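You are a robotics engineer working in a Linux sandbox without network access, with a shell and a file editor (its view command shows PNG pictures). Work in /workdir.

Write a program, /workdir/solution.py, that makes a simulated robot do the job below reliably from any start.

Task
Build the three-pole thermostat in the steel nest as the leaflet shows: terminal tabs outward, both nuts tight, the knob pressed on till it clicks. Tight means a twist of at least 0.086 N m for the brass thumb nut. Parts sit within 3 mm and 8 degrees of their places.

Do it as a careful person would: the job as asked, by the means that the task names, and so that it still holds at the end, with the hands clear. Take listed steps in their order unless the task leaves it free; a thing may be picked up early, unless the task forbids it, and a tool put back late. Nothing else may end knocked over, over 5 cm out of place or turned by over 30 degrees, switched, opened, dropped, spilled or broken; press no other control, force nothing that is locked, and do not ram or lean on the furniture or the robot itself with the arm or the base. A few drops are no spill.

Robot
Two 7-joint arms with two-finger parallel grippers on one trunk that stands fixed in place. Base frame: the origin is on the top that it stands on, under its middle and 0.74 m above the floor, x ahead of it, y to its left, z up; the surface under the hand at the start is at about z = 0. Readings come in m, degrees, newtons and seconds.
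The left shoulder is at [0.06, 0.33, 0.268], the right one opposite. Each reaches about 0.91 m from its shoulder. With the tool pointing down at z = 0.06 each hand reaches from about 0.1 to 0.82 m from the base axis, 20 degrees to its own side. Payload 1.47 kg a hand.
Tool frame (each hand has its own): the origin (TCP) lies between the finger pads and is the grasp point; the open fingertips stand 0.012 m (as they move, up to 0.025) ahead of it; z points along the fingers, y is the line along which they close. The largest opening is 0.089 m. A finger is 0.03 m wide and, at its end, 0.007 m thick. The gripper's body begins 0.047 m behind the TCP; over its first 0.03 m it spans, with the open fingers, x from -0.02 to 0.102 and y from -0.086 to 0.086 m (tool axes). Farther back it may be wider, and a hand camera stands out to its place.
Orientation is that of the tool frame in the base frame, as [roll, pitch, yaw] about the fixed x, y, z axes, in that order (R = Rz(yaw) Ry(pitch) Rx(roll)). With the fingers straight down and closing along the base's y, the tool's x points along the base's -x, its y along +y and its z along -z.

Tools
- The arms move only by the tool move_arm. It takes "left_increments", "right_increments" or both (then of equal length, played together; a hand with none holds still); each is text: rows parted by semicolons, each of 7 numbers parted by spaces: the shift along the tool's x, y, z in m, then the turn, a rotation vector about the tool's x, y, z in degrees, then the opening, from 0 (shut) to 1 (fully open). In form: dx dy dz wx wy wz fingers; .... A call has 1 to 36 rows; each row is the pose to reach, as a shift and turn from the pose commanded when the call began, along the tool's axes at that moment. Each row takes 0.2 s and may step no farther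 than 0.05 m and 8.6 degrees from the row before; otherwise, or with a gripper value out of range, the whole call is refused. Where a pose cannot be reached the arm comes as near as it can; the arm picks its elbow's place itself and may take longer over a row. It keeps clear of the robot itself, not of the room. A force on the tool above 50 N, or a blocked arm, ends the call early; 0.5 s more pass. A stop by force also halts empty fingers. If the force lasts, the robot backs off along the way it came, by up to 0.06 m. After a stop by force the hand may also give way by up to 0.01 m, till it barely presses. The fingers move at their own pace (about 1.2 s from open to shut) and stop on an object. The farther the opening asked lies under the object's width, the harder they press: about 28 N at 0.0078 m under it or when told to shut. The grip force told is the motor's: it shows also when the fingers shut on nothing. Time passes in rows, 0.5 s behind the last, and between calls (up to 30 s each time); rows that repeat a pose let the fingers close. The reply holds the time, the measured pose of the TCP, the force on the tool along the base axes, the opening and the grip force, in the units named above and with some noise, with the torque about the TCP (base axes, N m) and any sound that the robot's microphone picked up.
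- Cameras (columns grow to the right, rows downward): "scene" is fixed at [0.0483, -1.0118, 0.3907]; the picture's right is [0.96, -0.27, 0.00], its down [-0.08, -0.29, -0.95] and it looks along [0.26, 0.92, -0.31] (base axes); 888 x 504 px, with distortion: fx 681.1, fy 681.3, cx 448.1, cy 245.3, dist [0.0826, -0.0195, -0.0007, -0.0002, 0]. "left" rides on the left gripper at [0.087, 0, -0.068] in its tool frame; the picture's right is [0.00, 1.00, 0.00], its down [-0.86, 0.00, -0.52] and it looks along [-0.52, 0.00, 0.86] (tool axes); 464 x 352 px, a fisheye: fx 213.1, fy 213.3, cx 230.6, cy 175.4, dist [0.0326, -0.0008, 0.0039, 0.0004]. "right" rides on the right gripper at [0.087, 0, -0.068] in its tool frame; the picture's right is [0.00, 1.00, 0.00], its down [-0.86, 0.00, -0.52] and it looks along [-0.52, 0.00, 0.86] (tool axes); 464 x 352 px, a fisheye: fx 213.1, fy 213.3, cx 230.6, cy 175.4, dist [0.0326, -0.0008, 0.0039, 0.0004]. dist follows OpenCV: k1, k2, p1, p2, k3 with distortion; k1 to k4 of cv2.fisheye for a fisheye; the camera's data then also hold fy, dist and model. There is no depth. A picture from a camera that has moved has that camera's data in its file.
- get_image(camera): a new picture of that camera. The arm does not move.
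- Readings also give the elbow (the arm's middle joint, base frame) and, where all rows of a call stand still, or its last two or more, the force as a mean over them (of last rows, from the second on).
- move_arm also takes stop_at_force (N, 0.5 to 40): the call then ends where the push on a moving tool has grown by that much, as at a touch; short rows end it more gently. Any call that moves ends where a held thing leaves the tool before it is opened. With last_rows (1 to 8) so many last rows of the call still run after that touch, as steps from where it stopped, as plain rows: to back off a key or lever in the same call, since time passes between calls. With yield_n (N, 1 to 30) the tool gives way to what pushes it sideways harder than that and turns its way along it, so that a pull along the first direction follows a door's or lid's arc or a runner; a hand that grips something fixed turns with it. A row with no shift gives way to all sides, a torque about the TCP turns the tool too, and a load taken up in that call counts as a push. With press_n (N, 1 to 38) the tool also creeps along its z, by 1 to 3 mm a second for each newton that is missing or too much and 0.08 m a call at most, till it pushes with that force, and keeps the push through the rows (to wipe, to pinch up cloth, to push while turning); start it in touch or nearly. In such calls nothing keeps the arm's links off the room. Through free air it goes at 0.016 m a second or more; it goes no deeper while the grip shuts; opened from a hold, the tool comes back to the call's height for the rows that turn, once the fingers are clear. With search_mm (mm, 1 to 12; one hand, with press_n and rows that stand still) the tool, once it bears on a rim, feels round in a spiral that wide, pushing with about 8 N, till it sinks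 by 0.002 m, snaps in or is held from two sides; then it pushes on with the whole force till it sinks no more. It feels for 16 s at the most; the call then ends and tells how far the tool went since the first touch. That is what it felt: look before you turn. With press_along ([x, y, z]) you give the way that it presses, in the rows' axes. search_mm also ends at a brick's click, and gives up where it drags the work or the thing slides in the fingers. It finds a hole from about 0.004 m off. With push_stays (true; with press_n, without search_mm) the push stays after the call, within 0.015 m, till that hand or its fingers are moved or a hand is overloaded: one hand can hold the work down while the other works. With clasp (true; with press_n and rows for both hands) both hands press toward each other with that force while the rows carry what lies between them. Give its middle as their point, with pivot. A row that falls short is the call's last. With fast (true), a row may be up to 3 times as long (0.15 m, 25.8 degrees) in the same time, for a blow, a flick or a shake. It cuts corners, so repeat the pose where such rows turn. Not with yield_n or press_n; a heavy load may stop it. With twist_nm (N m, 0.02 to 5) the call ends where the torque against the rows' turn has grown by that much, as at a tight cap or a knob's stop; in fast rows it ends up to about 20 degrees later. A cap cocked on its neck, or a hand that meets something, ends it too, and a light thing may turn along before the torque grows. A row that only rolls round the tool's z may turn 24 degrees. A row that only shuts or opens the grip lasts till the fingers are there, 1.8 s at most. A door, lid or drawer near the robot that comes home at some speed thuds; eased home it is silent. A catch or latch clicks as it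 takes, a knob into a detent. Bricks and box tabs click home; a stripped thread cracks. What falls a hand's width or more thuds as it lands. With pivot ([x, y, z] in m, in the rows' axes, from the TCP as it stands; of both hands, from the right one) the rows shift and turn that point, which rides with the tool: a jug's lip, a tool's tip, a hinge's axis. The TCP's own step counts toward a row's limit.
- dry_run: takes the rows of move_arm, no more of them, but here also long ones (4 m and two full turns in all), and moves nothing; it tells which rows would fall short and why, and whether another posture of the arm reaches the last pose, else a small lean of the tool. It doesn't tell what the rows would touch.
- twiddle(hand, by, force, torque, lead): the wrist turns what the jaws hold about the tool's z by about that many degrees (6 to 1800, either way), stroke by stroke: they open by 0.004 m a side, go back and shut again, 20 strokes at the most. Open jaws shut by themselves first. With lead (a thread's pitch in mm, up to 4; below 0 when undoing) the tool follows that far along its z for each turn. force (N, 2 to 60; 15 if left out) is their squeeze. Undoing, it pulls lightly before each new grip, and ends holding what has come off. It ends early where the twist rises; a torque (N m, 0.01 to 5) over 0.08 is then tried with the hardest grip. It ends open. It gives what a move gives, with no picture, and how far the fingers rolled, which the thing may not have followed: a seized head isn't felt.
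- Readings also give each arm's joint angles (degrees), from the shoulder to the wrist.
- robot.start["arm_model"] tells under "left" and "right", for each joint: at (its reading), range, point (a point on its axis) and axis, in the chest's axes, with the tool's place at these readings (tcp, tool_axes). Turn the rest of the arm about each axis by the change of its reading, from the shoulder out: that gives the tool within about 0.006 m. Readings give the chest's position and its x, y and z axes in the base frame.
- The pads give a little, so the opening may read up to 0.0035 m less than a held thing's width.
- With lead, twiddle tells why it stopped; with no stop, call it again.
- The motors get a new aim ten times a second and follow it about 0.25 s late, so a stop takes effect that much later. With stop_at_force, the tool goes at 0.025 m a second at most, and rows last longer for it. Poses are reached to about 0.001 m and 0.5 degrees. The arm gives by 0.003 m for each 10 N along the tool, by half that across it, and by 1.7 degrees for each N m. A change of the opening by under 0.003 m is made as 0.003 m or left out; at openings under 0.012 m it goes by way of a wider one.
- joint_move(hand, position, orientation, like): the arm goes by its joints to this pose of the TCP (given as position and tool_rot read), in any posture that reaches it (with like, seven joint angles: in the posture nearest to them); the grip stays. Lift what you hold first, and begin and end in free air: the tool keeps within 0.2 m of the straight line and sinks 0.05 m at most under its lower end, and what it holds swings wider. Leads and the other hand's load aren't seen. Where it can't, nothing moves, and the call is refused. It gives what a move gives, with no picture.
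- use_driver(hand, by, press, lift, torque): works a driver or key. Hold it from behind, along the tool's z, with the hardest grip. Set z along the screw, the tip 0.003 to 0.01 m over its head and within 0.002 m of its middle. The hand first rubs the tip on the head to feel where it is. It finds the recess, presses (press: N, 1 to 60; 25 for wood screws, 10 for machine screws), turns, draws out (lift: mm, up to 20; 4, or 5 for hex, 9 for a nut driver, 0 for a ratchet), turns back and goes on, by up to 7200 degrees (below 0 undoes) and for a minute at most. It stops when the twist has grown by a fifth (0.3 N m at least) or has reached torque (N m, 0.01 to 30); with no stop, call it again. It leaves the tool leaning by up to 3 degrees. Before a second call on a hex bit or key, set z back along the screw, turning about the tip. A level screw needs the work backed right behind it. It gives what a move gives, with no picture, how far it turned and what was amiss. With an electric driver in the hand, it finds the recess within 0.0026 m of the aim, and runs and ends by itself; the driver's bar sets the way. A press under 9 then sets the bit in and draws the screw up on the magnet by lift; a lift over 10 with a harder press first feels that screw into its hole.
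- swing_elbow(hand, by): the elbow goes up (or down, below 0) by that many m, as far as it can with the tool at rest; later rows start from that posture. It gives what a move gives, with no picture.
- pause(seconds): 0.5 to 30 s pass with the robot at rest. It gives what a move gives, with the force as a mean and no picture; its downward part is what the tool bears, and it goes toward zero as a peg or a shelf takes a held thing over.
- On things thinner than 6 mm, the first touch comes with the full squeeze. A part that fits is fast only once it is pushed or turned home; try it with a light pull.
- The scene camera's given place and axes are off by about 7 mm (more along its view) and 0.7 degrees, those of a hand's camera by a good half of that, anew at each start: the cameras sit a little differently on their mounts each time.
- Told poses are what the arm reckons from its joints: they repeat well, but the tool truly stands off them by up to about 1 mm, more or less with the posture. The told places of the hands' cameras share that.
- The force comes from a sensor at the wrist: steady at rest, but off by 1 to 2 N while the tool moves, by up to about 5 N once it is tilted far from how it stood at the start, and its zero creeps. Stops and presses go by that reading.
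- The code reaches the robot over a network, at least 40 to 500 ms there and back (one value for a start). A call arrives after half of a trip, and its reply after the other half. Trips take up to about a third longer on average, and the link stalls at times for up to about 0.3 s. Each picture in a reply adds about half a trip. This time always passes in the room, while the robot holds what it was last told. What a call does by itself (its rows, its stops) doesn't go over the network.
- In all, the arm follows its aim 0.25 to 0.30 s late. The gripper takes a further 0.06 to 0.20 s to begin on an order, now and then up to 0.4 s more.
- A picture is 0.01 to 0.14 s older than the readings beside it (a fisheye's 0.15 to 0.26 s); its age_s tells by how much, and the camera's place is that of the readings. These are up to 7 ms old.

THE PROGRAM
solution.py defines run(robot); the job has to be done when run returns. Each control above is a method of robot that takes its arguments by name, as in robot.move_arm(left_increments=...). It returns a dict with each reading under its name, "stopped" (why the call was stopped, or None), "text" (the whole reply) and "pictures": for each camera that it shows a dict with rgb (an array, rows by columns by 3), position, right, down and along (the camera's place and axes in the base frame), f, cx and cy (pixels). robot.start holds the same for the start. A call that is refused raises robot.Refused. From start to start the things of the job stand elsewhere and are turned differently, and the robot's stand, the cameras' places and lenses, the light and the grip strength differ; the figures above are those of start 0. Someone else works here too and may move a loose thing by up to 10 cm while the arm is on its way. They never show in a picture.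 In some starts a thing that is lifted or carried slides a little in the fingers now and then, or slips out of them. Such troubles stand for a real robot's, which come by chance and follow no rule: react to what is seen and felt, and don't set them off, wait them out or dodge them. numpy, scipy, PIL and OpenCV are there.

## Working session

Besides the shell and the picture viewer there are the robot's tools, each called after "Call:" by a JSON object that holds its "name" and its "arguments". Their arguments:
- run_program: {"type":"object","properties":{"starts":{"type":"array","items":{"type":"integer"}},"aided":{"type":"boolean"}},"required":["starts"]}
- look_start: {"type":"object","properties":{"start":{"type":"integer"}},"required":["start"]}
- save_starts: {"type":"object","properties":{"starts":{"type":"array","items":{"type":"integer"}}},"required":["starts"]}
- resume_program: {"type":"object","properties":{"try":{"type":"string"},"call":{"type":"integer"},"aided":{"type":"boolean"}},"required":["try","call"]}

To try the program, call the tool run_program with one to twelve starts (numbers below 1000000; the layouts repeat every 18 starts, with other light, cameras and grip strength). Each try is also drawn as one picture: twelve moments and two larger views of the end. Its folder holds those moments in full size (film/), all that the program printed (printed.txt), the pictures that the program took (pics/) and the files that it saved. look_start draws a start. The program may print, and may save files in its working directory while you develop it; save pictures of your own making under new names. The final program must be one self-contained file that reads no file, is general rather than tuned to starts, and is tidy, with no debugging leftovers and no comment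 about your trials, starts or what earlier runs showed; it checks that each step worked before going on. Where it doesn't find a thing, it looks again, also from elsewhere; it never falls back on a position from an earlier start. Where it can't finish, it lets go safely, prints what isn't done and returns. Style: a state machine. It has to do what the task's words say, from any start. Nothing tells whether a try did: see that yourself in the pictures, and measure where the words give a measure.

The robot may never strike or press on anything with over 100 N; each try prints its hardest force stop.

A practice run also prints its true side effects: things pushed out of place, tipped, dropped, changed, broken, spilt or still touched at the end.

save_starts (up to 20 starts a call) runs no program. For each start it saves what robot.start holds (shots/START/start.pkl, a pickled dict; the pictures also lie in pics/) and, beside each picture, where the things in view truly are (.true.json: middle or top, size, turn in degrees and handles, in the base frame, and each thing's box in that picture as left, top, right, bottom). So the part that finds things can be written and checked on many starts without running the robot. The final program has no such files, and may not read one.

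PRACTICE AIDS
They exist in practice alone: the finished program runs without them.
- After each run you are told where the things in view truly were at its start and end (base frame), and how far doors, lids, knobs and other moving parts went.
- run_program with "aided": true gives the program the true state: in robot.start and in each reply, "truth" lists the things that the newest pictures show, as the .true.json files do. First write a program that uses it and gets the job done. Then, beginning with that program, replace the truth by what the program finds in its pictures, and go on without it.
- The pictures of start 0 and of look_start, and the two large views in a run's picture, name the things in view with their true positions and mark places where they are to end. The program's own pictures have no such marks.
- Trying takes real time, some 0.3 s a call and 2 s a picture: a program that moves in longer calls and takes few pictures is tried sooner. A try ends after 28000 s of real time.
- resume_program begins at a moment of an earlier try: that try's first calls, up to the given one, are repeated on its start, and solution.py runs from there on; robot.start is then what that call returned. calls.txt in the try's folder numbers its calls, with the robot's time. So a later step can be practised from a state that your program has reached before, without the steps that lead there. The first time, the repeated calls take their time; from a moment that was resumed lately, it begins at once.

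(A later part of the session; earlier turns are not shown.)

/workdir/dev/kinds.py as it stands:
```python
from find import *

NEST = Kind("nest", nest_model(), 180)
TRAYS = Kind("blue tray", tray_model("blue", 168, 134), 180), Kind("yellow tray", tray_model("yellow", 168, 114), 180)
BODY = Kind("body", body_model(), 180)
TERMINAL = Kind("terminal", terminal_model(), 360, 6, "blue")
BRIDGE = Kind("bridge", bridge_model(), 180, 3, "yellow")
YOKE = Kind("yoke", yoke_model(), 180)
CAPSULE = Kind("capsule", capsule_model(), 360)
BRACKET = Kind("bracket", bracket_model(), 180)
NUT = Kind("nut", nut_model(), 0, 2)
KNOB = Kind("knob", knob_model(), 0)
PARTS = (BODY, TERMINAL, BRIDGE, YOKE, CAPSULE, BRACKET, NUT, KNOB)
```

View /tmp/o.png

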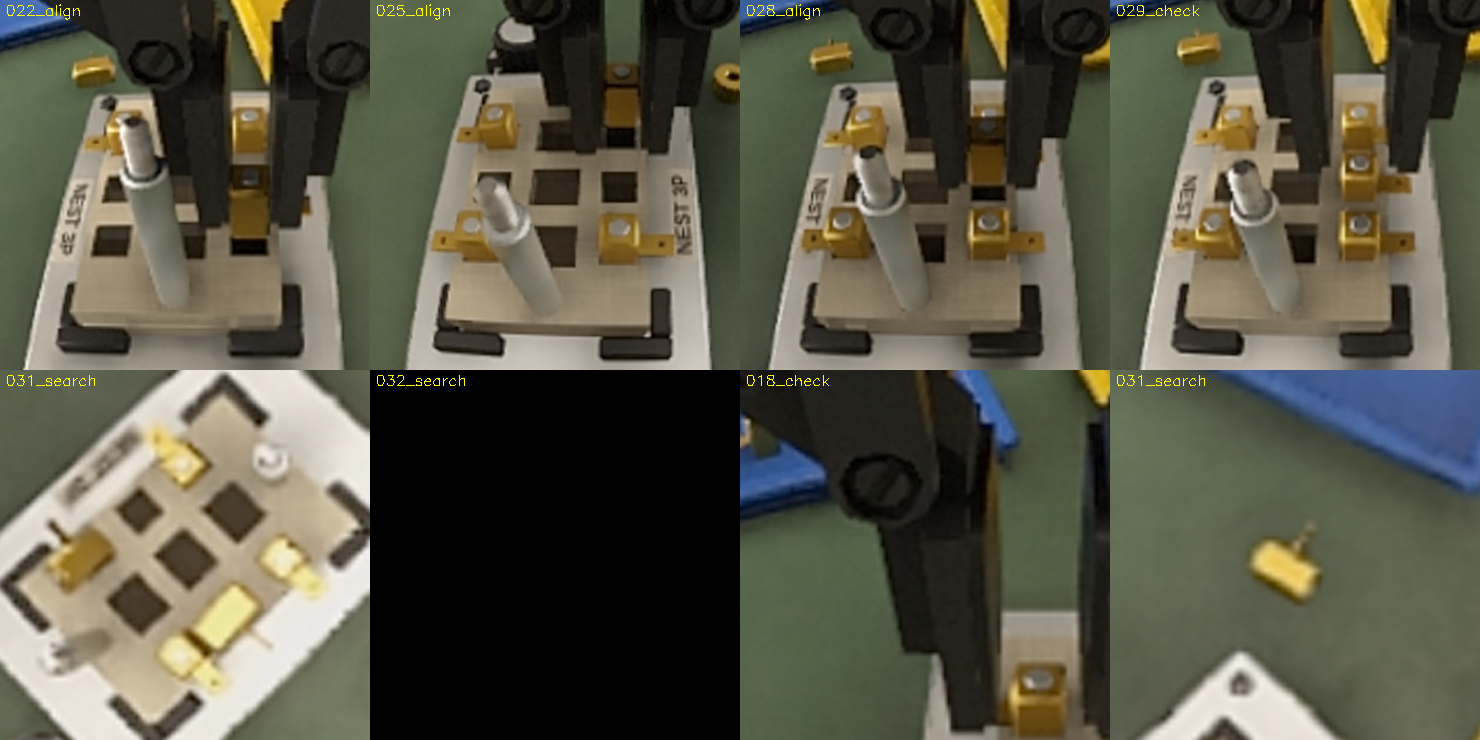

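```bash
cd /workdir/dev; wc -l *.py; cat job.py
```

```text
   167 arm.py
    27 base.py
    40 base2.py
   273 bench.py
    18 build.py
    19 dbg.py
    53 devlog.py
   120 exp1.py
    24 exp2.py
    23 exp3.py
    48 exph.py
    31 f1.py
    38 f2.py
    49 f3.py
    43 f4.py
    15 f5.py
    51 fake.py
   229 find.py
    81 fitgeo.py
    38 geo.py
   302 job.py
   135 kin.py
    13 kinds.py
    15 mont.py
   123 parts.py
   123 space.py
    47 steps.py
    46 tools.py
    15 truth.py
   296 vis.py
  2502 total
from bench import *
from collections import Counter

MOST_TRIES = {"orient": 5, "search": 16, "approach": 10, "grasp": 8, "align": 10, "insert": 3, "check": 8,
              "tighten": 4, "click": 4, "recover": 5}
NUT_TORQUE, THREAD_PITCH = 0.14, 0.8
KNOB_PUSHES = (12, 22, 31, 37, 42, 46)


class Job:
    """The state machine: each state is a method that returns the next one."""

    def __init__(self, robot):
        self.link = Link(robot)
        self.arms = [Arm(self.link, name) for name in ("left", "right")]
        self.bench, self.todo, self.tries = Bench(self.arms), list(STEPS), Counter()
        self.overviews = [(arm, arm.view_of(arm.first_picture)) for arm in self.arms]
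        self.uncalibrated, self.arm, self.plan = list(self.arms), self.arms[0], None
        self.hint, self.offset, self.seat = None, frame(), frame()

    def run(self, state):
        while state:
            self.tries[state.__name__] += 1
            if self.tries[state.__name__] > MOST_TRIES.get(state.__name__, np.inf):
                state = self.give_up
            log("==", state.__name__, self.todo[0].name if self.todo else "")  #dev
            snapshot(self, state)  #dev
            try:
                state = state()
            except Trouble as trouble:
                print(f"{state.__name__}: {trouble}")
                log("TROUBLE", trouble)  #dev
                state = None if state == self.give_up else self.recover

    @property
    def step(self):
        return self.todo[0]

    def park(self, arm):
        if not arm.parked:
            self.bench.space(arm, now=True).travel(arm.chain.forward(arm.rest), FULL_OPENING)
            arm.parked = True

    def bring(self, arm, goal, opening):
        """Clear the other arm away and take this one to the goal."""
        self.park(self.bench.other(arm))
        self.arm = arm
        self.bench.shunned.append((arm, goal))
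        self.bench.space(arm, now=True).travel(goal, opening)
        self.bench.shunned.pop()

    def orient(self):
        """Find the nest and the leaflet, whose side tells which way round the thermostat is built."""
        views = [view for _, view in self.overviews]
        nest = find_nest(views)
        layout = nest and find_leaflet(views, nest)
        if layout:
            self.bench.lay_out(*layout)
            return self.calibrate
        for arm in self.arms:
            turn = (35, -70, 105, -140, 0)[self.tries["orient"] - 1]
            arm.go(raised(arm.aim, max(0, 460 - arm.aim[2, 3])) @ frame(yaw=turn))
            self.overviews.append((arm, arm.look()))
        return self.orient

    def calibrate(self):
        """Measure a camera's mount from the fingers' outline against the bright nest."""
        bench, nest = self.bench, self.bench.nest
        arm = min(self.uncalibrated, key=lambda arm: np.linalg.norm(arm.pose[:3, 3] - nest.place))
        self.bring(arm, bench.over_nest(arm, 250), FULL_OPENING)
        view, mount = arm.look(), arm.mount
        if len(self.uncalibrated) == 2:
            nest.pose = fit([view], NEST.solids, nest.pose, (8, 8, 0.01, 0.01, 0.01, 3)).pose
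            bench.take_in(arm, view)
        self.bring(arm, bench.over_nest(arm, 50), FULL_OPENING)
        close_view = arm.calibrate(nest.solids)
        views = [view for owner, view in self.overviews if owner is arm] + [view, close_view]
        for view in views:
            view.pose = view.tool @ arm.mount
        found = fit(views[-2:], NEST.solids, nest.pose, (5, 5, 0.01, 0.01, 0.01, 2))
        log("nest", to_twist(inv(nest.pose) @ found.pose), found.quality)  #dev
        if found.quality < 0.5:
            arm.mount = mount
            raise Trouble("the nest is not where it was seen")
        nest.pose = found.pose
        if len(self.uncalibrated) == 2:
            bench.loose = []
        for view in views[:-1]:
            bench.take_in(arm, view)
        self.uncalibrated.remove(arm)
        return self.calibrate if self.uncalibrated else self.choose

    def choose(self):
        """Plan how to fetch the next part."""
        if not self.todo:
            return self.finish
        things = [thing for thing in self.bench.loose if thing.kind is self.step.kind]
        log(show(self.bench.loose))  #dev
        self.plan = self.bench.plan(self.step, things)
        return self.approach if self.plan else self.search

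    def search(self):
        """Look at the nearest stretch of the bench that has not been seen well."""
        bench = self.bench
        homes = [tray.place for tray in bench.trays if tray.kind.solids[0].material == self.step.kind.home]
        if homes and self.hint is None:
            self.hint = homes[0]
            bench.forget(self.hint, 90)
        spot, height = bench.next_spot(bench.nest.place if self.hint is None else self.hint)
        viewpoint = bench.viewpoint(spot, height, 7.0 * self.tries["search"])
        log("search", spot, height, viewpoint is not None)  #dev
        if viewpoint:
            self.bring(*viewpoint, FULL_OPENING)
            bench.take_in(self.arm, self.arm.look())
        return self.choose

    def approach(self):
        """Hover over the part and look at it from near by."""
        plan, arm, bench = self.plan, self.plan.arm, self.bench
        tool = plan.thing.pose @ plan.hold
        rise = max(plan.thing.cloud[:, 2].max() + 25, 52) - lowest(placed(hand_volume(plan.opening), tool))
        log("plan", arm.name, show([plan.thing]), plan.grip[1:], plan.opening, "cost", plan.cost, plan.turn, to_twist(plan.goal))  #dev
        self.bring(arm, raised(tool, rise), plan.opening)
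        thing = bench.take_in(arm, arm.look(), plan.thing)
        log("shown", show([thing] if thing else []), thing and thing.info)  #dev
        if not thing:
            self.hint = plan.thing.place
            bench.forget(self.hint, 130)
            return self.choose
        self.plan = bench.plan(self.step, [thing])
        if not self.plan:
            return self.choose
        distance, angle = apart(self.plan.thing.pose @ self.plan.hold, tool)
        return self.grasp if self.plan.arm is arm and distance < 12 and angle < 20 else self.approach

    def grasp(self):
        plan, arm = self.plan, self.arm
        tool = plan.thing.pose @ plan.hold
        arm.opening = plan.opening
        arm.go(raised(tool, max(4, plan.thing.kind.height - plan.grip.tip + 4)))
        if arm.feel(tool, 9, step=3):
            raise Trouble(f"the fingers met something on their way to the {plan.thing.kind.name}")
        arm.grip(0)
        log("width", arm.width, "tool off", to_twist(inv(tool) @ arm.pose))  #dev
        if abs(arm.width - plan.grip.width + 0.5) > 2.5:
            raise Trouble(f"the fingers did not close on the {plan.thing.kind.name} as they should")
        aside = (inv(arm.pose) @ plan.thing.pose - inv(plan.hold))[:3, 3] * (1, 0, 1)
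        arm.load = Thing(plan.thing.kind, frame(aside) @ inv(plan.hold))
        self.bench.loose.remove(plan.thing)
        return self.carry

    def carry(self):
        arm, plan = self.arm, self.plan
        self.bring(arm, raised(plan.goal @ inv(arm.load.pose), 50 if plan.turn is None else self.step.entry + 8), 0)
        self.make_sure_of_load()
        return self.set_down if plan.turn is None else self.align

    def make_sure_of_load(self):
        if self.arm.width < self.plan.grip.width - 4:
            raise Trouble(f"the {self.arm.load.kind.name} has left the fingers")

    def locate_seat(self, view, part_pose):
        base = self.bench.fitted(self.step.base)[0]
        self.offset = self.bench.register(view, base, placed(self.step.kind.solids, part_pose))
        self.seat = self.offset @ base.pose @ self.step.seat @ frame(yaw=self.plan.turn)

    def align(self):
        """See how the part sits in the fingers and where its seat is, and bring the one over the other."""
        arm, step = self.arm, self.step
        view = arm.look()
        held = find_load(view, arm.load, arm.width, solids_of(self.bench.assembly))
        log("held", to_twist(inv(view.tool) @ held.pose @ inv(arm.load.pose)), held.quality, held.count)  #dev
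        arm.load.pose = inv(view.tool) @ held.pose
        self.locate_seat(view, held.pose)
        distance, angle = apart(raised(self.seat, step.entry + 8), held.pose)
        log("correction", distance, angle)  #dev
        if distance < 2.5 and angle < 2:
            return self.insert
        arm.go(raised(self.seat @ inv(arm.load.pose), step.entry + 8))
        return self.align

    def height_of_load(self):
        return (inv(self.seat) @ self.arm.pose @ self.arm.load.pose)[2, 3]

    def insert(self):
        """Lower the part till it touches; from a rim, feel for the way in."""
        arm, step = self.arm, self.step
        tool = self.seat @ inv(arm.load.pose)
        arm.go(raised(tool, step.entry + 3))
        touched = arm.feel(raised(tool, -3), 7)
        log("height", self.height_of_load(), touched, "off", to_twist(inv(self.seat) @ arm.pose @ arm.load.pose))  #dev
        if self.height_of_load() > step.short + 2:
            arm.follow([arm.aim] * 3, press_n=8, search_mm=3)
            log("height", self.height_of_load())  #dev
        self.make_sure_of_load()
        if self.height_of_load() > step.short + 2:
            arm.go(raised(arm.aim, step.entry + 8 - self.height_of_load()))
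            return self.align
        return self.tighten if step.kind is NUT else self.release

    def tighten(self):
        """Run the nut down its thread till the wrist feels the torque."""
        arm = self.arm
        for _ in range(6):
            stopped = arm.use("twiddle", by=1800, lead=THREAD_PITCH, torque=NUT_TORQUE)
            log("height", self.height_of_load())  #dev
            if stopped:
                break
        arm.opening = arm.width
        if not stopped or "torque" not in stopped or self.height_of_load() > 2:
            raise Trouble("the nut does not come tight")
        return self.release

    def release(self):
        arm, step = self.arm, self.step
        arm.grip(self.plan.grip.width + step.release)
        arm.load = None
        arm.go(raised(arm.aim, step.kind.height - self.plan.grip.tip + 12))
        return self.click if step.kind is KNOB else self.check

    def click(self):
        """Press on the knob with shut fingers, harder and harder, till it snaps home."""
        arm = self.arm
        top = self.seat @ self.plan.hold
        top[:3, 3] = apply(self.seat, (0, 0, KNOB.height + fingertip(0)))
        arm.opening = 0
        arm.go(raised(top, 12))
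        arm.grip(0)
        zero, self.link.sounds = arm.force, []
        arm.feel(raised(top, -6), 4)
        for push in KNOB_PUSHES:
            if any("snap" in sound for sound in self.link.sounds):
                break
            force = arm.force - zero
            arm.move(line(arm.aim, frame((force[0] / 6.7, force[1] / 6.7, (force[2] - push) / 2.6)) @ arm.aim, 1.5))
            log("push", push, arm.force - zero, (arm.pose - top)[:3, 3])  #dev
        arm.go(raised(arm.aim, 45))
        arm.opening = 60
        arm.go(raised(top, 18))
        return self.check

    def check(self):
        """See that the part sits in its seat."""
        arm, step, bench = self.arm, self.step, self.bench
        view = arm.look()
        self.locate_seat(view, self.seat)
        others = placed(solids_of(bench.assembly), self.offset)
        found = max((fit([view], step.kind.solids, raised(self.seat, height), (0.4, 0.4, 2, 1, 1, 2), others,
                         reaches=(5, 3, 2, 2)) for height in (0, 3, 6)), key=lambda found: found.quality)
        log("seated", to_twist(inv(self.seat) @ found.pose), found.quality, found.count)  #dev
        if found.quality < 0.4 or (inv(self.seat) @ found.pose)[2, 3] > 2.2:
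            log("NOT SEATED")  #dev
            return self.give_up
        bench.assembly.append(Thing(step.kind, bench.fitted(step.base)[0].pose @ step.seat))
        bench.shunned.clear()
        self.todo.pop(0)
        self.tries.clear()
        self.hint = None
        return self.choose

    def set_down(self):
        """Put the part on a free place, to be taken anew."""
        arm, plan = self.arm, self.plan
        tool = plan.goal @ inv(arm.load.pose)
        arm.go(raised(tool, 8))
        arm.feel(raised(tool, -5), 5)
        arm.grip(plan.opening)
        self.bench.loose.append(Thing(arm.load.kind, plan.goal))
        arm.load = None
        return self.choose

    def recover(self):
        arm = self.arm
        if arm.load and arm.width > self.plan.grip.width - 4:
            return self.carry
        if self.plan:
            self.hint = arm.pose[:3, 3] * (1, 1, 0)
            self.bench.forget(self.hint, 130)
            arm.load = None
            arm.grip(max(arm.width + 4, self.plan.opening))
        arm.go(raised(arm.aim, max(10, 130 - arm.aim[2, 3])))
        if self.uncalibrated:
            return self.calibrate if self.bench.assembly else self.orient
        self.bench.take_in(arm, arm.look())
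        return self.choose

    def finish(self):
        self.park(self.arm)
        print("The thermostat is built.")

    def give_up(self):
        print("Not done:", ", ".join(step.name for step in self.todo))


def run(robot):
    DEV["file"] = open("log.txt", "w")  #dev
    if RESUME:  #dev
        DEV["job"], state = revive(robot, RESUME)  #dev
        return DEV["job"].run(state)  #dev
    job = Job(robot)
    DEV["job"] = job  #dev
    job.run(job.orient)
```

```bash
cd /workdir/dev; cat bench.py
```

```text
from steps import *
from scipy.spatial import KDTree

Plan = namedtuple("Plan", "cost arm thing grip hold opening goal turn")
Plan.__doc__ = """How a thing is taken ('hold' is the tool's pose in its frame) and the pose that it is brought to.
'turn' is its yaw in its seat, or None if the goal is a place on the mat."""


def leaflet_probes():
    """The leaflet's lower margin and the mat before it and beside its corners."""
    slope, x = np.array([0, np.cos(np.radians(55)), np.sin(np.radians(55))]), np.linspace(-1, 1, 24)
    groups = [(np.outer(200 * x, X) + 9 * slope, MATERIALS.index("paper"), 1), (np.outer(200 * x, X) - 9 * Y, MAT, 1)]
    for side in SIDES:
        groups += [(np.outer(201 * side + 3 * x, X) + np.outer(12 + 6 * x, slope), MATERIALS.index("paper"), 0.4),
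                   (np.outer(221 * side + 4 * x, X) + np.outer(-1 + 0 * x, Y), MAT, 0.4)]
    return Probes(groups)


def find_nest(views):
    found = []
    for view in views:
        scan = Scan(view, [])
        found += [scan.examine(NEST, pose, []) for pose in scan.candidates(NEST, [], 800)]
    return max((thing for thing in found if thing.score > SURE), key=lambda thing: thing.score, default=None)


def find_leaflet(views, nest):
    """The nest's pose with its y toward the leaflet, and the leaflet's pose; None if that is not seen."""
    probes, scans, best = leaflet_probes(), [Scan(view, []) for view in views], (0.7, None)
    places = np.array(list(product(np.arange(-180, 181, 6), np.arange(140, 301, 5), [0])), float)
    for half_turn, yaw in product((0, 180), (-5, -2.5, 0, 2.5, 5)):
        turned = nest.pose @ frame(yaw=half_turn)
        points = apply(turned, places[:, None] + probes.points @ rot(Z, yaw).T)
        likeness, seen = np.stack([scan.read(points, probes.material) for scan in scans], axis=1)
        scores = probes.score((likeness * seen).sum(0) / np.maximum(seen.sum(0), 1), seen.any(0))
        if scores.max() > best[0]:
            best = scores.max(), (turned, turned @ frame(places[np.argmax(scores)], yaw))
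    log("leaflet", best[0], best[1] and to_twist(inv(best[1][0]) @ best[1][1]))  #dev
    return best[1]


def find_load(view, load, width, others):
    """Where the held thing is."""
    about = view.tool @ frame((0, 0, fingertip(width) - 3))
    return fit([view], load.kind.solids, view.tool @ load.pose, (1.5, 0.5, 0.3, 0.2, 0.7, 0.5), others, about)


class Bench:
    """What is known of the bench: the furniture, the assembly so far and the loose things."""

    def __init__(self, arms):
        self.arms, self.assembly, self.loose = arms, [], []
        self.furniture, self.furniture_cloud = [], np.zeros((0, 3))
        self.furnish(stand_model([arm.chain.shoulder for arm in arms]))
        self.spots, self.seen_from, self.shunned = np.zeros((0, 3)), np.zeros(0), []

    def furnish(self, solids):
        self.furniture += solids
        self.furniture_cloud = surface(self.furniture, 18.0)

    def lay_out(self, nest_pose, leaflet_pose):
        """Take in where the nest and the furniture stand, and list the spots where a part might lie."""
        self.assembly = [Thing(NEST, nest_pose)]
        self.furnish(placed(leaflet_model(), leaflet_pose) + placed(board_model(), nest_pose))
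        spots = apply(nest_pose, list(product(np.arange(-600, 601, 40), np.arange(-400, 401, 40), [8])))
        reach = np.min([np.linalg.norm((spots - arm.chain.shoulder)[:, :2], axis=1) for arm in self.arms], axis=0)
        free = gaps(self.furniture + self.nest.solids, spots, 30) > 14
        self.spots = spots[free & (reach < 880) & (spots[:, 0] > -30)]
        self.seen_from = np.full(len(self.spots), np.inf)
        for arm in self.arms:
            arm.rest, arm.parked = self.resting_posture(arm), False

    def resting_posture(self, arm):
        """A posture in which the arm waits, drawn in and away from the nest."""
        shoulder, options = arm.chain.shoulder, []
        space = Space(arm, [], self.furniture_cloud)
        for outward, turn, height in product(range(-30, 51, 10), (0, 90, -90), (300, 370)):
            bearing = outward * np.sign(shoulder[1])
            tool = pointing_down(shoulder * (1, 1, 0) + 280 * rot(Z, bearing) @ X + height * Z, bearing + turn)
            cost, joints = space.cost(tool, FULL_OPENING, 0)
            x, y, _ = apply(inv(self.nest.pose), tool[:3, 3])
            cost += abs(turn) / 30 + height / 20 - outward / 3 + max(0, 400 - np.hypot(x, y)) / 3
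            options.append((cost if y < 340 else np.inf, joints))
        cost, joints = min(options, key=lambda option: option[0])
        return joints if np.isfinite(cost) else arm.joints

    @property
    def nest(self):
        return self.assembly[0]

    @property
    def trays(self):
        return [thing for thing in self.loose if thing.kind in TRAYS]

    def fitted(self, kind):
        return [thing for thing in self.assembly if thing.kind is kind]

    def other(self, arm):
        return self.arms[1 - self.arms.index(arm)]

    def space(self, arm, without=None, now=False):
        """The room for an arm, with the other arm where it is now or where it rests."""
        things, other = [thing for thing in self.assembly + self.loose if thing is not without], self.other(arm)
        limbs = surface(other.solids(other.joints if now else other.rest), 25.0)
        return Space(arm, things, np.concatenate([self.furniture_cloud, limbs]))

    def forget(self, place, radius):
        """Count the spots round a place as not yet seen."""
        self.seen_from[np.linalg.norm((self.spots - place)[:, :2], axis=1) < radius] = np.inf

    def take_in(self, arm, view, expected=None):
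        """Bring the list of loose things up to date with a view; returns the expected one as it shows there."""
        self.loose = [thing for thing in self.loose if thing is not expected]
        held, other = placed(arm.load.solids, view.tool) if arm.load else [], self.other(arm)
        scan = Scan(view, self.furniture + solids_of(self.assembly) + other.solids(other.joints) + held)
        reach = min(500.0, 2.0 * view.eye[2])
        seen = np.all([scan.shows(self.spots + 22 * offset, reach) for offset in (X, Y, -X, -Y)], axis=0)
        self.seen_from[seen] = np.minimum(self.seen_from, np.linalg.norm(self.spots - view.eye, axis=1))[seen]
        self.merge(scan, TRAYS, [], reach)
        scan.cover([solid for tray in self.trays for solid in tray.solids[1:]])
        wanted = [kind for kind in PARTS if len(self.fitted(kind)) < kind.count]
        self.loose = [thing for thing in self.loose if thing.kind in TRAYS or thing.kind in wanted]
        found = self.merge(scan, wanted, self.trays, reach)
        if not expected:
            return None
        for thing in found:
            if np.linalg.norm(thing.place - expected.place) < 0.5 * expected.kind.radius + 10:
                return thing if thing.kind is expected.kind else None
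        thing = scan.examine(expected.kind, expected.pose, self.trays)
        log("second look", show([thing]), thing.info)  #dev
        if thing.score < 0.8 * SURE:
            return None
        self.loose.append(thing)
        return thing

    def merge(self, scan, kinds, trays, reach):
        """Drop the things that the scan belies and add those that it shows anew or more finely."""
        old = {thing: scan.colour(thing, trays) for thing in self.loose if thing.kind in kinds}
        belied = [thing for thing, colour in old.items() if colour < 0.33 and scan.shows(thing.cloud, reach).mean() > 0.7]
        self.loose = [thing for thing in self.loose if thing not in belied]
        found = scan.things(kinds, trays, reach)
        for new in found:
            rivals = [thing for thing in self.loose if thing in old and (thing.kind is new.kind and new.kind in TRAYS or
                      gaps(thing.solids, new.cloud, 5).min() < 1)]
            if all(new.score > thing.score * (new.pixel / thing.pixel) ** 0.5 - 0.12 or old[thing] < 0.45 for thing in rivals):
                self.loose = [thing for thing in self.loose if thing not in rivals] + [new]
        return [thing for thing in found if thing in self.loose]

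    def register(self, view, base, others):
        """How far off the assembly stands in this view; the base part's own play is taken up as well."""
        solids = solids_of(self.assembly)
        whole = fit([view], solids, frame(), (2, 2, 0.5, 0.15, 0.15, 1), others, frame(base.place))
        if whole.quality < 0.4:
            raise Trouble("the assembly does not look as it should")
        rest = placed(solids_of([thing for thing in self.assembly if thing is not base]), whole.pose) + others
        part = fit([view], base.kind.solids, whole.pose @ base.pose, (0.3, 0.3, 0.1, 0.02, 0.02, 0.3), rest, reaches=(3, 2, 2))
        log("register", to_twist(inv(frame(base.place)) @ whole.pose @ frame(base.place)), whole.quality, whole.count, "base", to_twist(inv(whole.pose @ base.pose) @ part.pose), part.quality, part.count)  #dev
        if base is not self.nest:
            base.pose = inv(whole.pose) @ part.pose
        return whole.pose

    def next_spot(self, hint):
        """The spot nearest to the hint that has not been seen well, and a height to look at it from."""
        if not np.any(self.seen_from > 320):
            self.forget(hint, np.inf)
        limit, height = (470, 250) if np.any(self.seen_from > 470) else (320, 160)
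        nearest = np.argmin(np.where(self.seen_from > limit, np.linalg.norm(self.spots - hint, axis=1), np.inf))
        self.seen_from[np.linalg.norm(self.spots - self.spots[nearest], axis=1) < 60] = 320
        return self.spots[nearest], height

    def over_nest(self, arm, height):
        """A pose over the empty nest, with the fingers closing along its length if they can."""
        space, options = self.space(arm), []
        for yaw in range(0, 360, 15):
            tool = self.nest.pose @ pointing_down(10 * rot(Z, yaw) @ X + height * Z, yaw)
            cost, joints = space.cost(tool, FULL_OPENING, 0)
            if np.isfinite(cost) and not self.is_shunned(arm, tool):
                options.append((cost + self.effort(arm, tool, joints) + abs(wrap(yaw - 90, 180)), tool))
        if not options:
            raise Trouble(f"the {arm.name} hand does not reach the nest")
        return min(options, key=lambda option: option[0])[1]

    def is_shunned(self, arm, tool):
        """Whether the arm has already failed at this pose."""
        return any(arm is other and np.linalg.norm((tool - pose)[:2, 3]) < 25 and apart(tool, pose)[1] < 12
                   for other, pose in self.shunned)

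    def effort(self, arm, tool, joints):
        """The cost of getting an arm from where it is to a posture."""
        change = np.linalg.norm(tool[:2, 3] - arm.pose[:2, 3]) / 30 + apart(tool, arm.pose)[1] / 12
        crossing = max(0, -tool[1, 3] * np.sign(arm.chain.shoulder[1]) - 120) / 8
        return min(change, 15) + abs(joints[6] - arm.joints[6]) / 30 + crossing + 15 * arm.parked

    def viewpoint(self, spot, height, turn=0.0):
        """An arm and a pose from which it sees the spot well, or None."""
        for leans in ((0,), (25, -20), (45,)):
            options = []
            for arm in self.arms:
                space = self.space(arm)
                for yaw, lean in product(np.arange(0, 360, 30.0) + turn, leans):
                    tool = pointing_down(spot, yaw, lean) @ frame((0, 0, -height))
                    cost, joints = space.cost(tool, FULL_OPENING, 0)
                    if np.isfinite(cost) and not self.is_shunned(arm, tool):
                        options.append((cost + self.effort(arm, tool, joints), arm, tool))
            if options:
                return min(options, key=lambda option: option[0])[1:]
        return None

    def picks(self, thing, grips, leans):
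        """All ways to take the thing, as plans that lack their goal."""
        for arm in self.arms:
            space = self.space(arm, without=thing)
            for grip, lean in product(grips, leans):
                for yaw, (slack, extra) in product(grip.yaws, ((14, 0), (7, 15))):
                    hold, opening = tool_for(grip, yaw, lean), min(grip.width + slack, FULL_OPENING)
                    tool = thing.pose @ hold
                    if self.is_shunned(arm, tool) or lean and gaps(placed(hand_volume(opening), hold), thing.kind.cloud, 5).min() < 0.3:
                        continue
                    cost, joints = space.cost(tool, opening, 70)
                    if np.isfinite(cost):
                        cost += extra + abs(lean) + self.effort(arm, tool, joints)
                        yield Plan(cost, arm, thing, grip, hold, opening, None, None), joints, space

    def plan(self, step, things):
        """The best plan for one of the things: to its seat if that can be done, else to a handier place."""
        for planner in (self.plan_to_seat, self.plan_to_shift):
            plans = [plan for plan in (planner(step, thing) for thing in things) if plan]
            if plans:
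                return min(plans, key=lambda plan: plan.cost - 60 * plan.thing.score)
        return None

    def plan_to_seat(self, step, thing):
        """The easiest way to take the thing and seat it in the same grip, or None."""
        seat, plans = self.fitted(step.base)[0].pose @ step.seat, []
        for turn in range(0, 360, step.kind.period or 90):
            grip = step.grip._replace(shift=step.grip.shift * np.cos(np.radians(turn)))
            for plan, joints, space in self.picks(thing, [grip], (0,)):
                yaw = turn if step.kind.period else turn + yaw_of(pointing_down(Z, 0) @ inv(plan.hold))
                goal = seat @ frame(yaw=yaw)
                cost, end = space.cost(raised(goal @ plan.hold, step.short + 1), grip.width + step.release, 80)
                if np.isfinite(cost) and not self.is_shunned(plan.arm, goal @ plan.hold):
                    cost += plan.cost + abs(end[6] - joints[6]) / 12 + 20 * (turn % 180 > 0)
                    plans.append(plan._replace(cost=cost, goal=goal, turn=yaw))
        return min(plans, key=lambda plan: plan.cost, default=None)

    def plan_to_shift(self, step, thing):
        """The easiest way to take the thing anyhow and put it where it can be taken properly, or None."""
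        for leans in ((0,), (15, 30, -15), (45, -25)):
            picks = [plan for plan, _, _ in self.picks(thing, [step.grip], leans)]
            picks += [plan._replace(cost=plan.cost + 25) for plan, _, _ in self.picks(thing, SPARE_GRIPS[thing.kind], leans)]
            for plan in sorted(picks, key=lambda plan: plan.cost)[:4]:
                goal = self.free_place(step, plan)
                if goal is not None:
                    return plan._replace(goal=goal)
        return None

    def free_place(self, step, plan):
        """A pose on the bare mat where the plan's grip can put its thing and a grip for the seat can take it."""
        kind, space = plan.thing.kind, self.space(plan.arm, without=plan.thing)
        spots = self.spots[np.isfinite(self.seen_from)] * (1, 1, 0)
        obstacles = np.concatenate([space.things, space.fixtures[space.fixtures[:, 2] < 250]])
        room = KDTree(obstacles[:, :2]).query(spots[:, :2])[0] - kind.radius
        costs = np.linalg.norm(spots - plan.thing.place, axis=1) + np.linalg.norm(spots - self.nest.place, axis=1)
        costs += 3 * abs(np.linalg.norm((spots - plan.arm.chain.shoulder)[:, :2], axis=1) - 450) - 8 * np.minimum(room, 60)
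        for spot in spots[np.argsort(np.where(room > 25, costs, np.inf))[:min(8, np.sum(room > 25))]]:
            for turn in (0, 45, -45, 90, -90, 180):
                goal = frame(spot, yaw_of(plan.thing.pose) + turn)
                if space.cost(goal @ plan.hold, plan.opening, 70)[0] < 60:
                    loose, self.loose = self.loose, [thing for thing in self.loose if thing is not plan.thing]
                    onward, self.loose = self.plan_to_seat(step, Thing(kind, goal)), loose
                    if onward:
                        return goal
        return None
```

```bash
cd /workdir/dev; cat space.py arm.py
```

```text
from arm import *

ROLLS = np.arange(-170.0, 171.0)
FIXTURE_MARGIN, PATH_MARGIN, ROOMY = 14.0, 7.0, 12.0
LEVELS = (52, 100, 135, 200, 280)


def posture_cost(q):
    """How awkward each posture is: a swung elbow, a twisted forearm, a joint near its end."""
    beyond = np.stack([abs(q[:, 0]) - 100, q[:, 3] - 155, 55 - q[:, 3], abs(q[:, 6]) - 135])
    return 0.3 * (abs(q[:, 2]) + abs(q[:, 4])) + np.maximum(beyond, 0).sum(0)


class Space:
    """What one arm has to keep clear of: the things closely, the fixtures and the other arm with a margin."""

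    def __init__(self, arm, things, fixtures):
        self.arm, self.fixtures, self.known = arm, fixtures, {}
        self.things = np.concatenate([np.zeros((0, 3))] + [thing.cloud for thing in things])

    def gap(self, solids):
        """The room between the solids and all obstacles."""
        reach = np.array([abs(s.pose[:3, :3]) @ s.half for s in solids])
        middles = np.array([s.pose[:3, 3] for s in solids])
        low, high = (middles - reach).min(0) - 30, (middles + reach).max(0) + 30
        result = ROOMY
        for points, margin in ((self.things, 0.0), (self.fixtures, FIXTURE_MARGIN)):
            near = points[np.all((points > low) & (points < high), axis=1)]
            result = min(result, gaps(solids, near, ROOMY + margin).min(initial=99) - margin)
        return result

    def posture(self, tool):
        """The easiest joint angles for the tool's pose that keep the limbs clear, with their cost."""
        key = tool.round(2).tobytes()
            self.known[key] = self.easiest(self.arm.chain.postures(tool, ROLLS))

    def easiest(self, q):
        q = q[(abs(q[:, 2]) < 100) & (abs(q[:, 4]) < 110) & (q[:, 3] > 36) & (q[:, 3] < 172) & (abs(q[:, 6]) < 160)]
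        for _ in range(6):
            if not len(q):
                break
            costs = posture_cost(q)
            best = q[np.argmin(costs)]
            if self.gap(self.arm.limbs(best)) > 0:
                return best, costs.min()
            q = q[abs(q - best).max(1) > 14]
        return None, np.inf

    def cost(self, tool, opening, rise):
        """How awkward it is to work at this pose and to come down to it from a height; infinite if impossible."""
        hand = placed(hand_volume(opening), tool)
        joints, cost = self.posture(tool)
        room = self.gap(hand) if np.isfinite(cost) and lowest(hand[2:]) > 4 else -1
        if room < 0.3 or self.posture(raised(tool, rise))[0] is None:
            return np.inf, joints
        return cost + 2.5 * (ROOMY - room), joints

    def sweep(self, start, end):
        """Tool poses on the way from one posture to another, close enough for rows, and their postures."""
        poses = self.arm.chain.forward(np.linspace(start, end, 9))
        count = max(len(line(a, b, 8.0)) for a, b in zip(poses, poses[1:]))
        turn = max(apart(a, b)[1] for a, b in zip(poses, poses[1:]))
        joints = np.linspace(start, end, int(max(2.0 * count, 8 * turn / 6.5)) + 2)
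        return self.arm.chain.forward(joints), joints

    def room_at(self, joints, hand):
        """The room round the hand and the limbs in a posture, and how low the hand reaches."""
        solids = placed(hand, self.arm.chain.forward(joints))
        return self.gap(solids + self.arm.limbs(joints)), lowest(solids)

    def is_free(self, postures, hand, margin):
        """Whether the way keeps the margin and stays above the loose things; a high end may be tighter."""
        for room, height in (self.room_at(joints, hand) for joints in (postures[0], postures[-1])):
            margin = min(margin, room - 2) if height > LEVELS[2] - 8 else margin
        way = (self.room_at(joints, hand) for a, b in zip(postures, postures[1:]) for joints in self.sweep(a, b)[1])
        return all(room >= margin and height > LEVELS[0] - 10 for room, height in way)

    def stops_over(self, tool, hand):
        """Poses straight above the tool's from which it may travel, with their postures, the lowest first."""
        rises = sorted({max(0.0, level - lowest(placed(hand, tool))) for level in LEVELS})
        stops = [(raised(tool, rise), self.posture(raised(tool, rise))[0]) for rise in rises]
        if tool is self.arm.aim and rises[0] == 0:
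            stops[0] = tool, self.arm.joints
        return [stop for stop in stops if stop[1] is not None]

    def route(self, goal, hand):
        """The stops of a free way from above the hand to above the goal, if need be with the hand drawn in."""
        pairs = list(product(self.stops_over(self.arm.aim, hand), self.stops_over(goal, hand)))
        pairs.sort(key=lambda pair: pair[0][0][2, 3] + pair[1][0][2, 3] + 0.5 * abs(pair[0][0][2, 3] - pair[1][0][2, 3]))
        foot = self.arm.chain.shoulder * (1, 1, 0)
        for hub in (None, (370, 300), (370, 180), (280, 360)):
            for first, last in pairs:
                hubs = [pointing_down(foot + hub[0] * unit(T[:3, 3] * (1, 1, 0) - foot) + hub[1] * Z,
                                      yaw_of(T @ frame(rotation=rot(X, 180.0)))) for T, _ in (first, last) if hub]
                stops = [first, *((T, self.posture(T)[0]) for T in hubs), last]
                if all(q is not None for _, q in stops) and self.is_free([q for _, q in stops], hand, PATH_MARGIN):
                    return zip(*stops)
        raise Trouble(f"no free way for the {self.arm.name} hand")

    def travel(self, goal, opening):
        """Take the hand up, across and down to the goal, with the fingers at the opening when it is there."""
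        arm = self.arm
        hand = hand_volume(max(opening, arm.width)) + (arm.load.solids if arm.load else [])
        route, postures = self.route(goal, hand)
        log("route", arm.name, *[T[:3, 3].round() for T in route], postures[-1].round())  #dev
        arm.parked = False
        if apart(route[0], arm.aim)[0] >= 1:
            arm.go(route[0])
        arm.opening = opening
        poses = [T for a, b in zip(postures, postures[1:]) for T in self.sweep(a, b)[0][1:]]
        poses[-1] = route[-1]
        arm.move([T for a, b in zip([arm.aim] + poses, poses) for T in line(a, b, 48.0)])
        if apart(arm.pose, route[-1])[0] > 4 or abs(arm.joints - postures[-1]).max() > 30:
            log("posture off by", (arm.joints - postures[-1]).round(), apart(arm.pose, route[-1]))  #dev
            if self.is_free([arm.joints, postures[-1]], hand, ROOMY):
                arm.swing(route[-1], postures[-1])
        if apart(arm.aim, goal)[0] > 1.5:
            arm.go(goal)
        distance, angle = apart(arm.pose, goal)
        if distance > 4 or angle > 3:
            raise Trouble(f"the {arm.name} hand does not get there")
from kinds import *
from devlog import *

FULL_OPENING = 88.9


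class Trouble(Exception):
    """Something did not go as planned."""


class Link:
    """The robot, its newest readings and what it has heard."""

    def __init__(self, robot):
        self.robot, self.latest, self.sounds = robot, robot.start, []

    def call(self, control, **arguments):
        """Use one of the robot's controls; returns why it was stopped, or None."""
        try:
            self.latest = getattr(self.robot, control)(**arguments)
        except self.robot.Refused as refusal:
            raise Trouble(f"{control} was refused: {refusal}") from None
        self.sounds += [line for line in self.latest["text"].splitlines() if line.startswith("heard")]
        log_call(self, control, arguments)  #dev
        return self.latest["stopped"]


def apart(a, b):
    """The distance and the angle between two poses."""
    twist = to_twist(inv(a) @ b)
    return np.linalg.norm(twist[:3]), np.linalg.norm(twist[3:])


def line(start, end, step=35.0):
    """Evenly spaced poses that lead from the start to the end."""
    distance, angle = apart(start, end)
    count, twist = int(max(distance / step, angle / 7)) + 1, to_twist(inv(start) @ end)
    return [start @ from_twist(twist * k / count) for k in range(1, count + 1)]


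class Arm:
    """One arm with its gripper and camera. 'load' is the thing it holds, posed in the tool's frame."""

    def __init__(self, link, name):
        start = link.robot.start
        self.link, self.name, self.first_picture = link, name, start["pictures"][name]
        self.chain = Chain(start["arm_model"][name], np.array(start["chest position"]) * 1000)
        u, _, vt = np.linalg.svd(np.array([self.first_picture[axis] for axis in ("right", "down", "along")]).T)
        self.mount = inv(self.pose) @ frame(np.array(self.first_picture["position"]) * 1000, rotation=u @ vt)
        self.aim, self.opening, self.load = self.pose, FULL_OPENING, None
        self.rest, self.parked = self.joints, True

    def reading(self, key):
        return np.array(self.link.latest[f"{self.name}_{key}"], float)

    @property
    def pose(self):
        turn = Rotation.from_euler("xyz", self.reading("tool_rot"), degrees=True)
        return frame(self.reading("position") * 1000, rotation=turn.as_matrix())

    @property
    def joints(self):
        return self.reading("joint angles")

    @property
    def width(self):
        return float(self.reading("gripper_width")) * 1000

    @property
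    def force(self):
        return self.reading("wrist_force")

    def limbs(self, joints):
        """The upper arm, the forearm and the wrist as solids."""
        links, points = self.chain.links(joints), self.chain.points
        elbow, wrist, flange = (apply(links[j], points[j]) for j in (3, 4, 6))
        shoulder = points[0] + 170 * unit(elbow - points[0])
        return [rod("unknown", 130, shoulder, elbow + 60 * unit(elbow - shoulder)),
                rod("unknown", 140, elbow, wrist + 45 * unit(wrist - elbow)), rod("unknown", 130, wrist, flange)]

    def solids(self, joints):
        return self.limbs(joints) + placed(hand_volume(FULL_OPENING), self.chain.forward(joints))

    def follow(self, poses, **options):
        """Play the poses as rows; returns why the motion was stopped, or None."""
        for first in range(0, len(poses), 22):
            rows, before = poses[first:first + 22], self.aim
            numbers = [[*(to_twist(inv(before) @ T) / (1000, 1000, 1000, 1, 1, 1)), self.opening / FULL_OPENING]
                       for T in rows]
            text = ";".join(" ".join(f"{value:.5f}" for value in row) for row in numbers)
            stopped = self.link.call("move_arm", **{f"{self.name}_increments": text}, **options)
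            if stopped or "press_n" in options:
                self.aim = self.pose
                return stopped
            self.aim = rows[-1]
            if apart(before, self.aim)[0] > 3:
                self.track()
        return None

    def track(self):
        """Rows count from the commanded pose, which is not told: keep the idea of it near the readings."""
        distance, angle = apart(self.aim, self.pose)
        gain = 0.3 if distance < 2.2 and angle < 1.5 else 1.0
        self.aim = self.aim @ from_twist(gain * to_twist(inv(self.aim) @ self.pose))

    def move(self, poses):
        """Play the poses through free air and come to rest."""
        stopped = self.follow(poses + poses[-1:] * 2)
        if stopped:
            raise Trouble(stopped)

    def go(self, target):
        self.move(line(self.aim, target))

    def feel(self, target, force, step=1.5):
        """Move slowly to the target, or till the push has grown by the force; tells whether it touched."""
        return self.follow(line(self.aim, target, step) + [target], stop_at_force=force) is not None

    def grip(self, opening):
        self.opening = float(np.clip(opening, 0, FULL_OPENING))
        self.follow([self.aim] * 3)

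    def use(self, control, **arguments):
        """Use a control that leaves the hand at a pose of its own choosing."""
        stopped = self.link.call(control, hand=self.name, **arguments)
        self.aim = self.pose
        return stopped

    def swing(self, target, posture):
        angles = Rotation.from_matrix(target[:3, :3]).as_euler("xyz", degrees=True)
        stopped = self.use("joint_move", position=(target[:3, 3] / 1000).tolist(), orientation=angles.tolist(),
                           like=posture.tolist())
        if stopped:
            raise Trouble(stopped)
        self.aim = target
        self.track()

    def view_of(self, picture):
        return View(picture, self.pose, self.mount, finger_model(self.width) + knuckle_model(self.width))

    def look(self):
        reply = self.link.robot.get_image(camera=self.name)
        view = self.view_of(reply["pictures"][self.name])
        keep(view, self, reply.get("truth"))  #dev
        return view

    def calibrate(self, background):
        """Find how the camera sits on its mount from the fingers' outline at three openings."""
        views, twist = [], np.zeros(6)
        for opening in (FULL_OPENING, 56, 24):
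            self.grip(opening)
            views.append((self.look(), self.width))
        for reach in (14, 10, 7, 5, 4, 3, 2, 2):
            levers, measures = [], []
            for view, width in views:
                view.pose, view.hand = view.tool @ self.mount @ from_twist(twist), placed(knuckle_model(width), view.tool)
                edges = visible_edges(view, placed(finger_model(width), view.tool), background)
                measures.append(measure(view, edges, reach))
                levers.append(-leverage(edges, view.pose))
            offset, weight = np.hstack(measures)
            twist += robust_step(np.vstack(levers), offset, weight, (4, 4, 4, 0.3, 0.3, 0.3), twist, 0.25 * reach)
        log("cal", self.name, twist, np.mean((abs(offset) < 1) & (weight > 0.1)), len(offset))  #dev
        if np.mean((abs(offset) < 1) & (weight > 0.1)) < 0.7:
            raise Trouble(f"the {self.name} camera does not show the fingers clearly")
        self.mount = self.mount @ from_twist(twist)
        views[-1][0].hand += placed(finger_model(self.width), self.pose)
        return views[-1][0]
```

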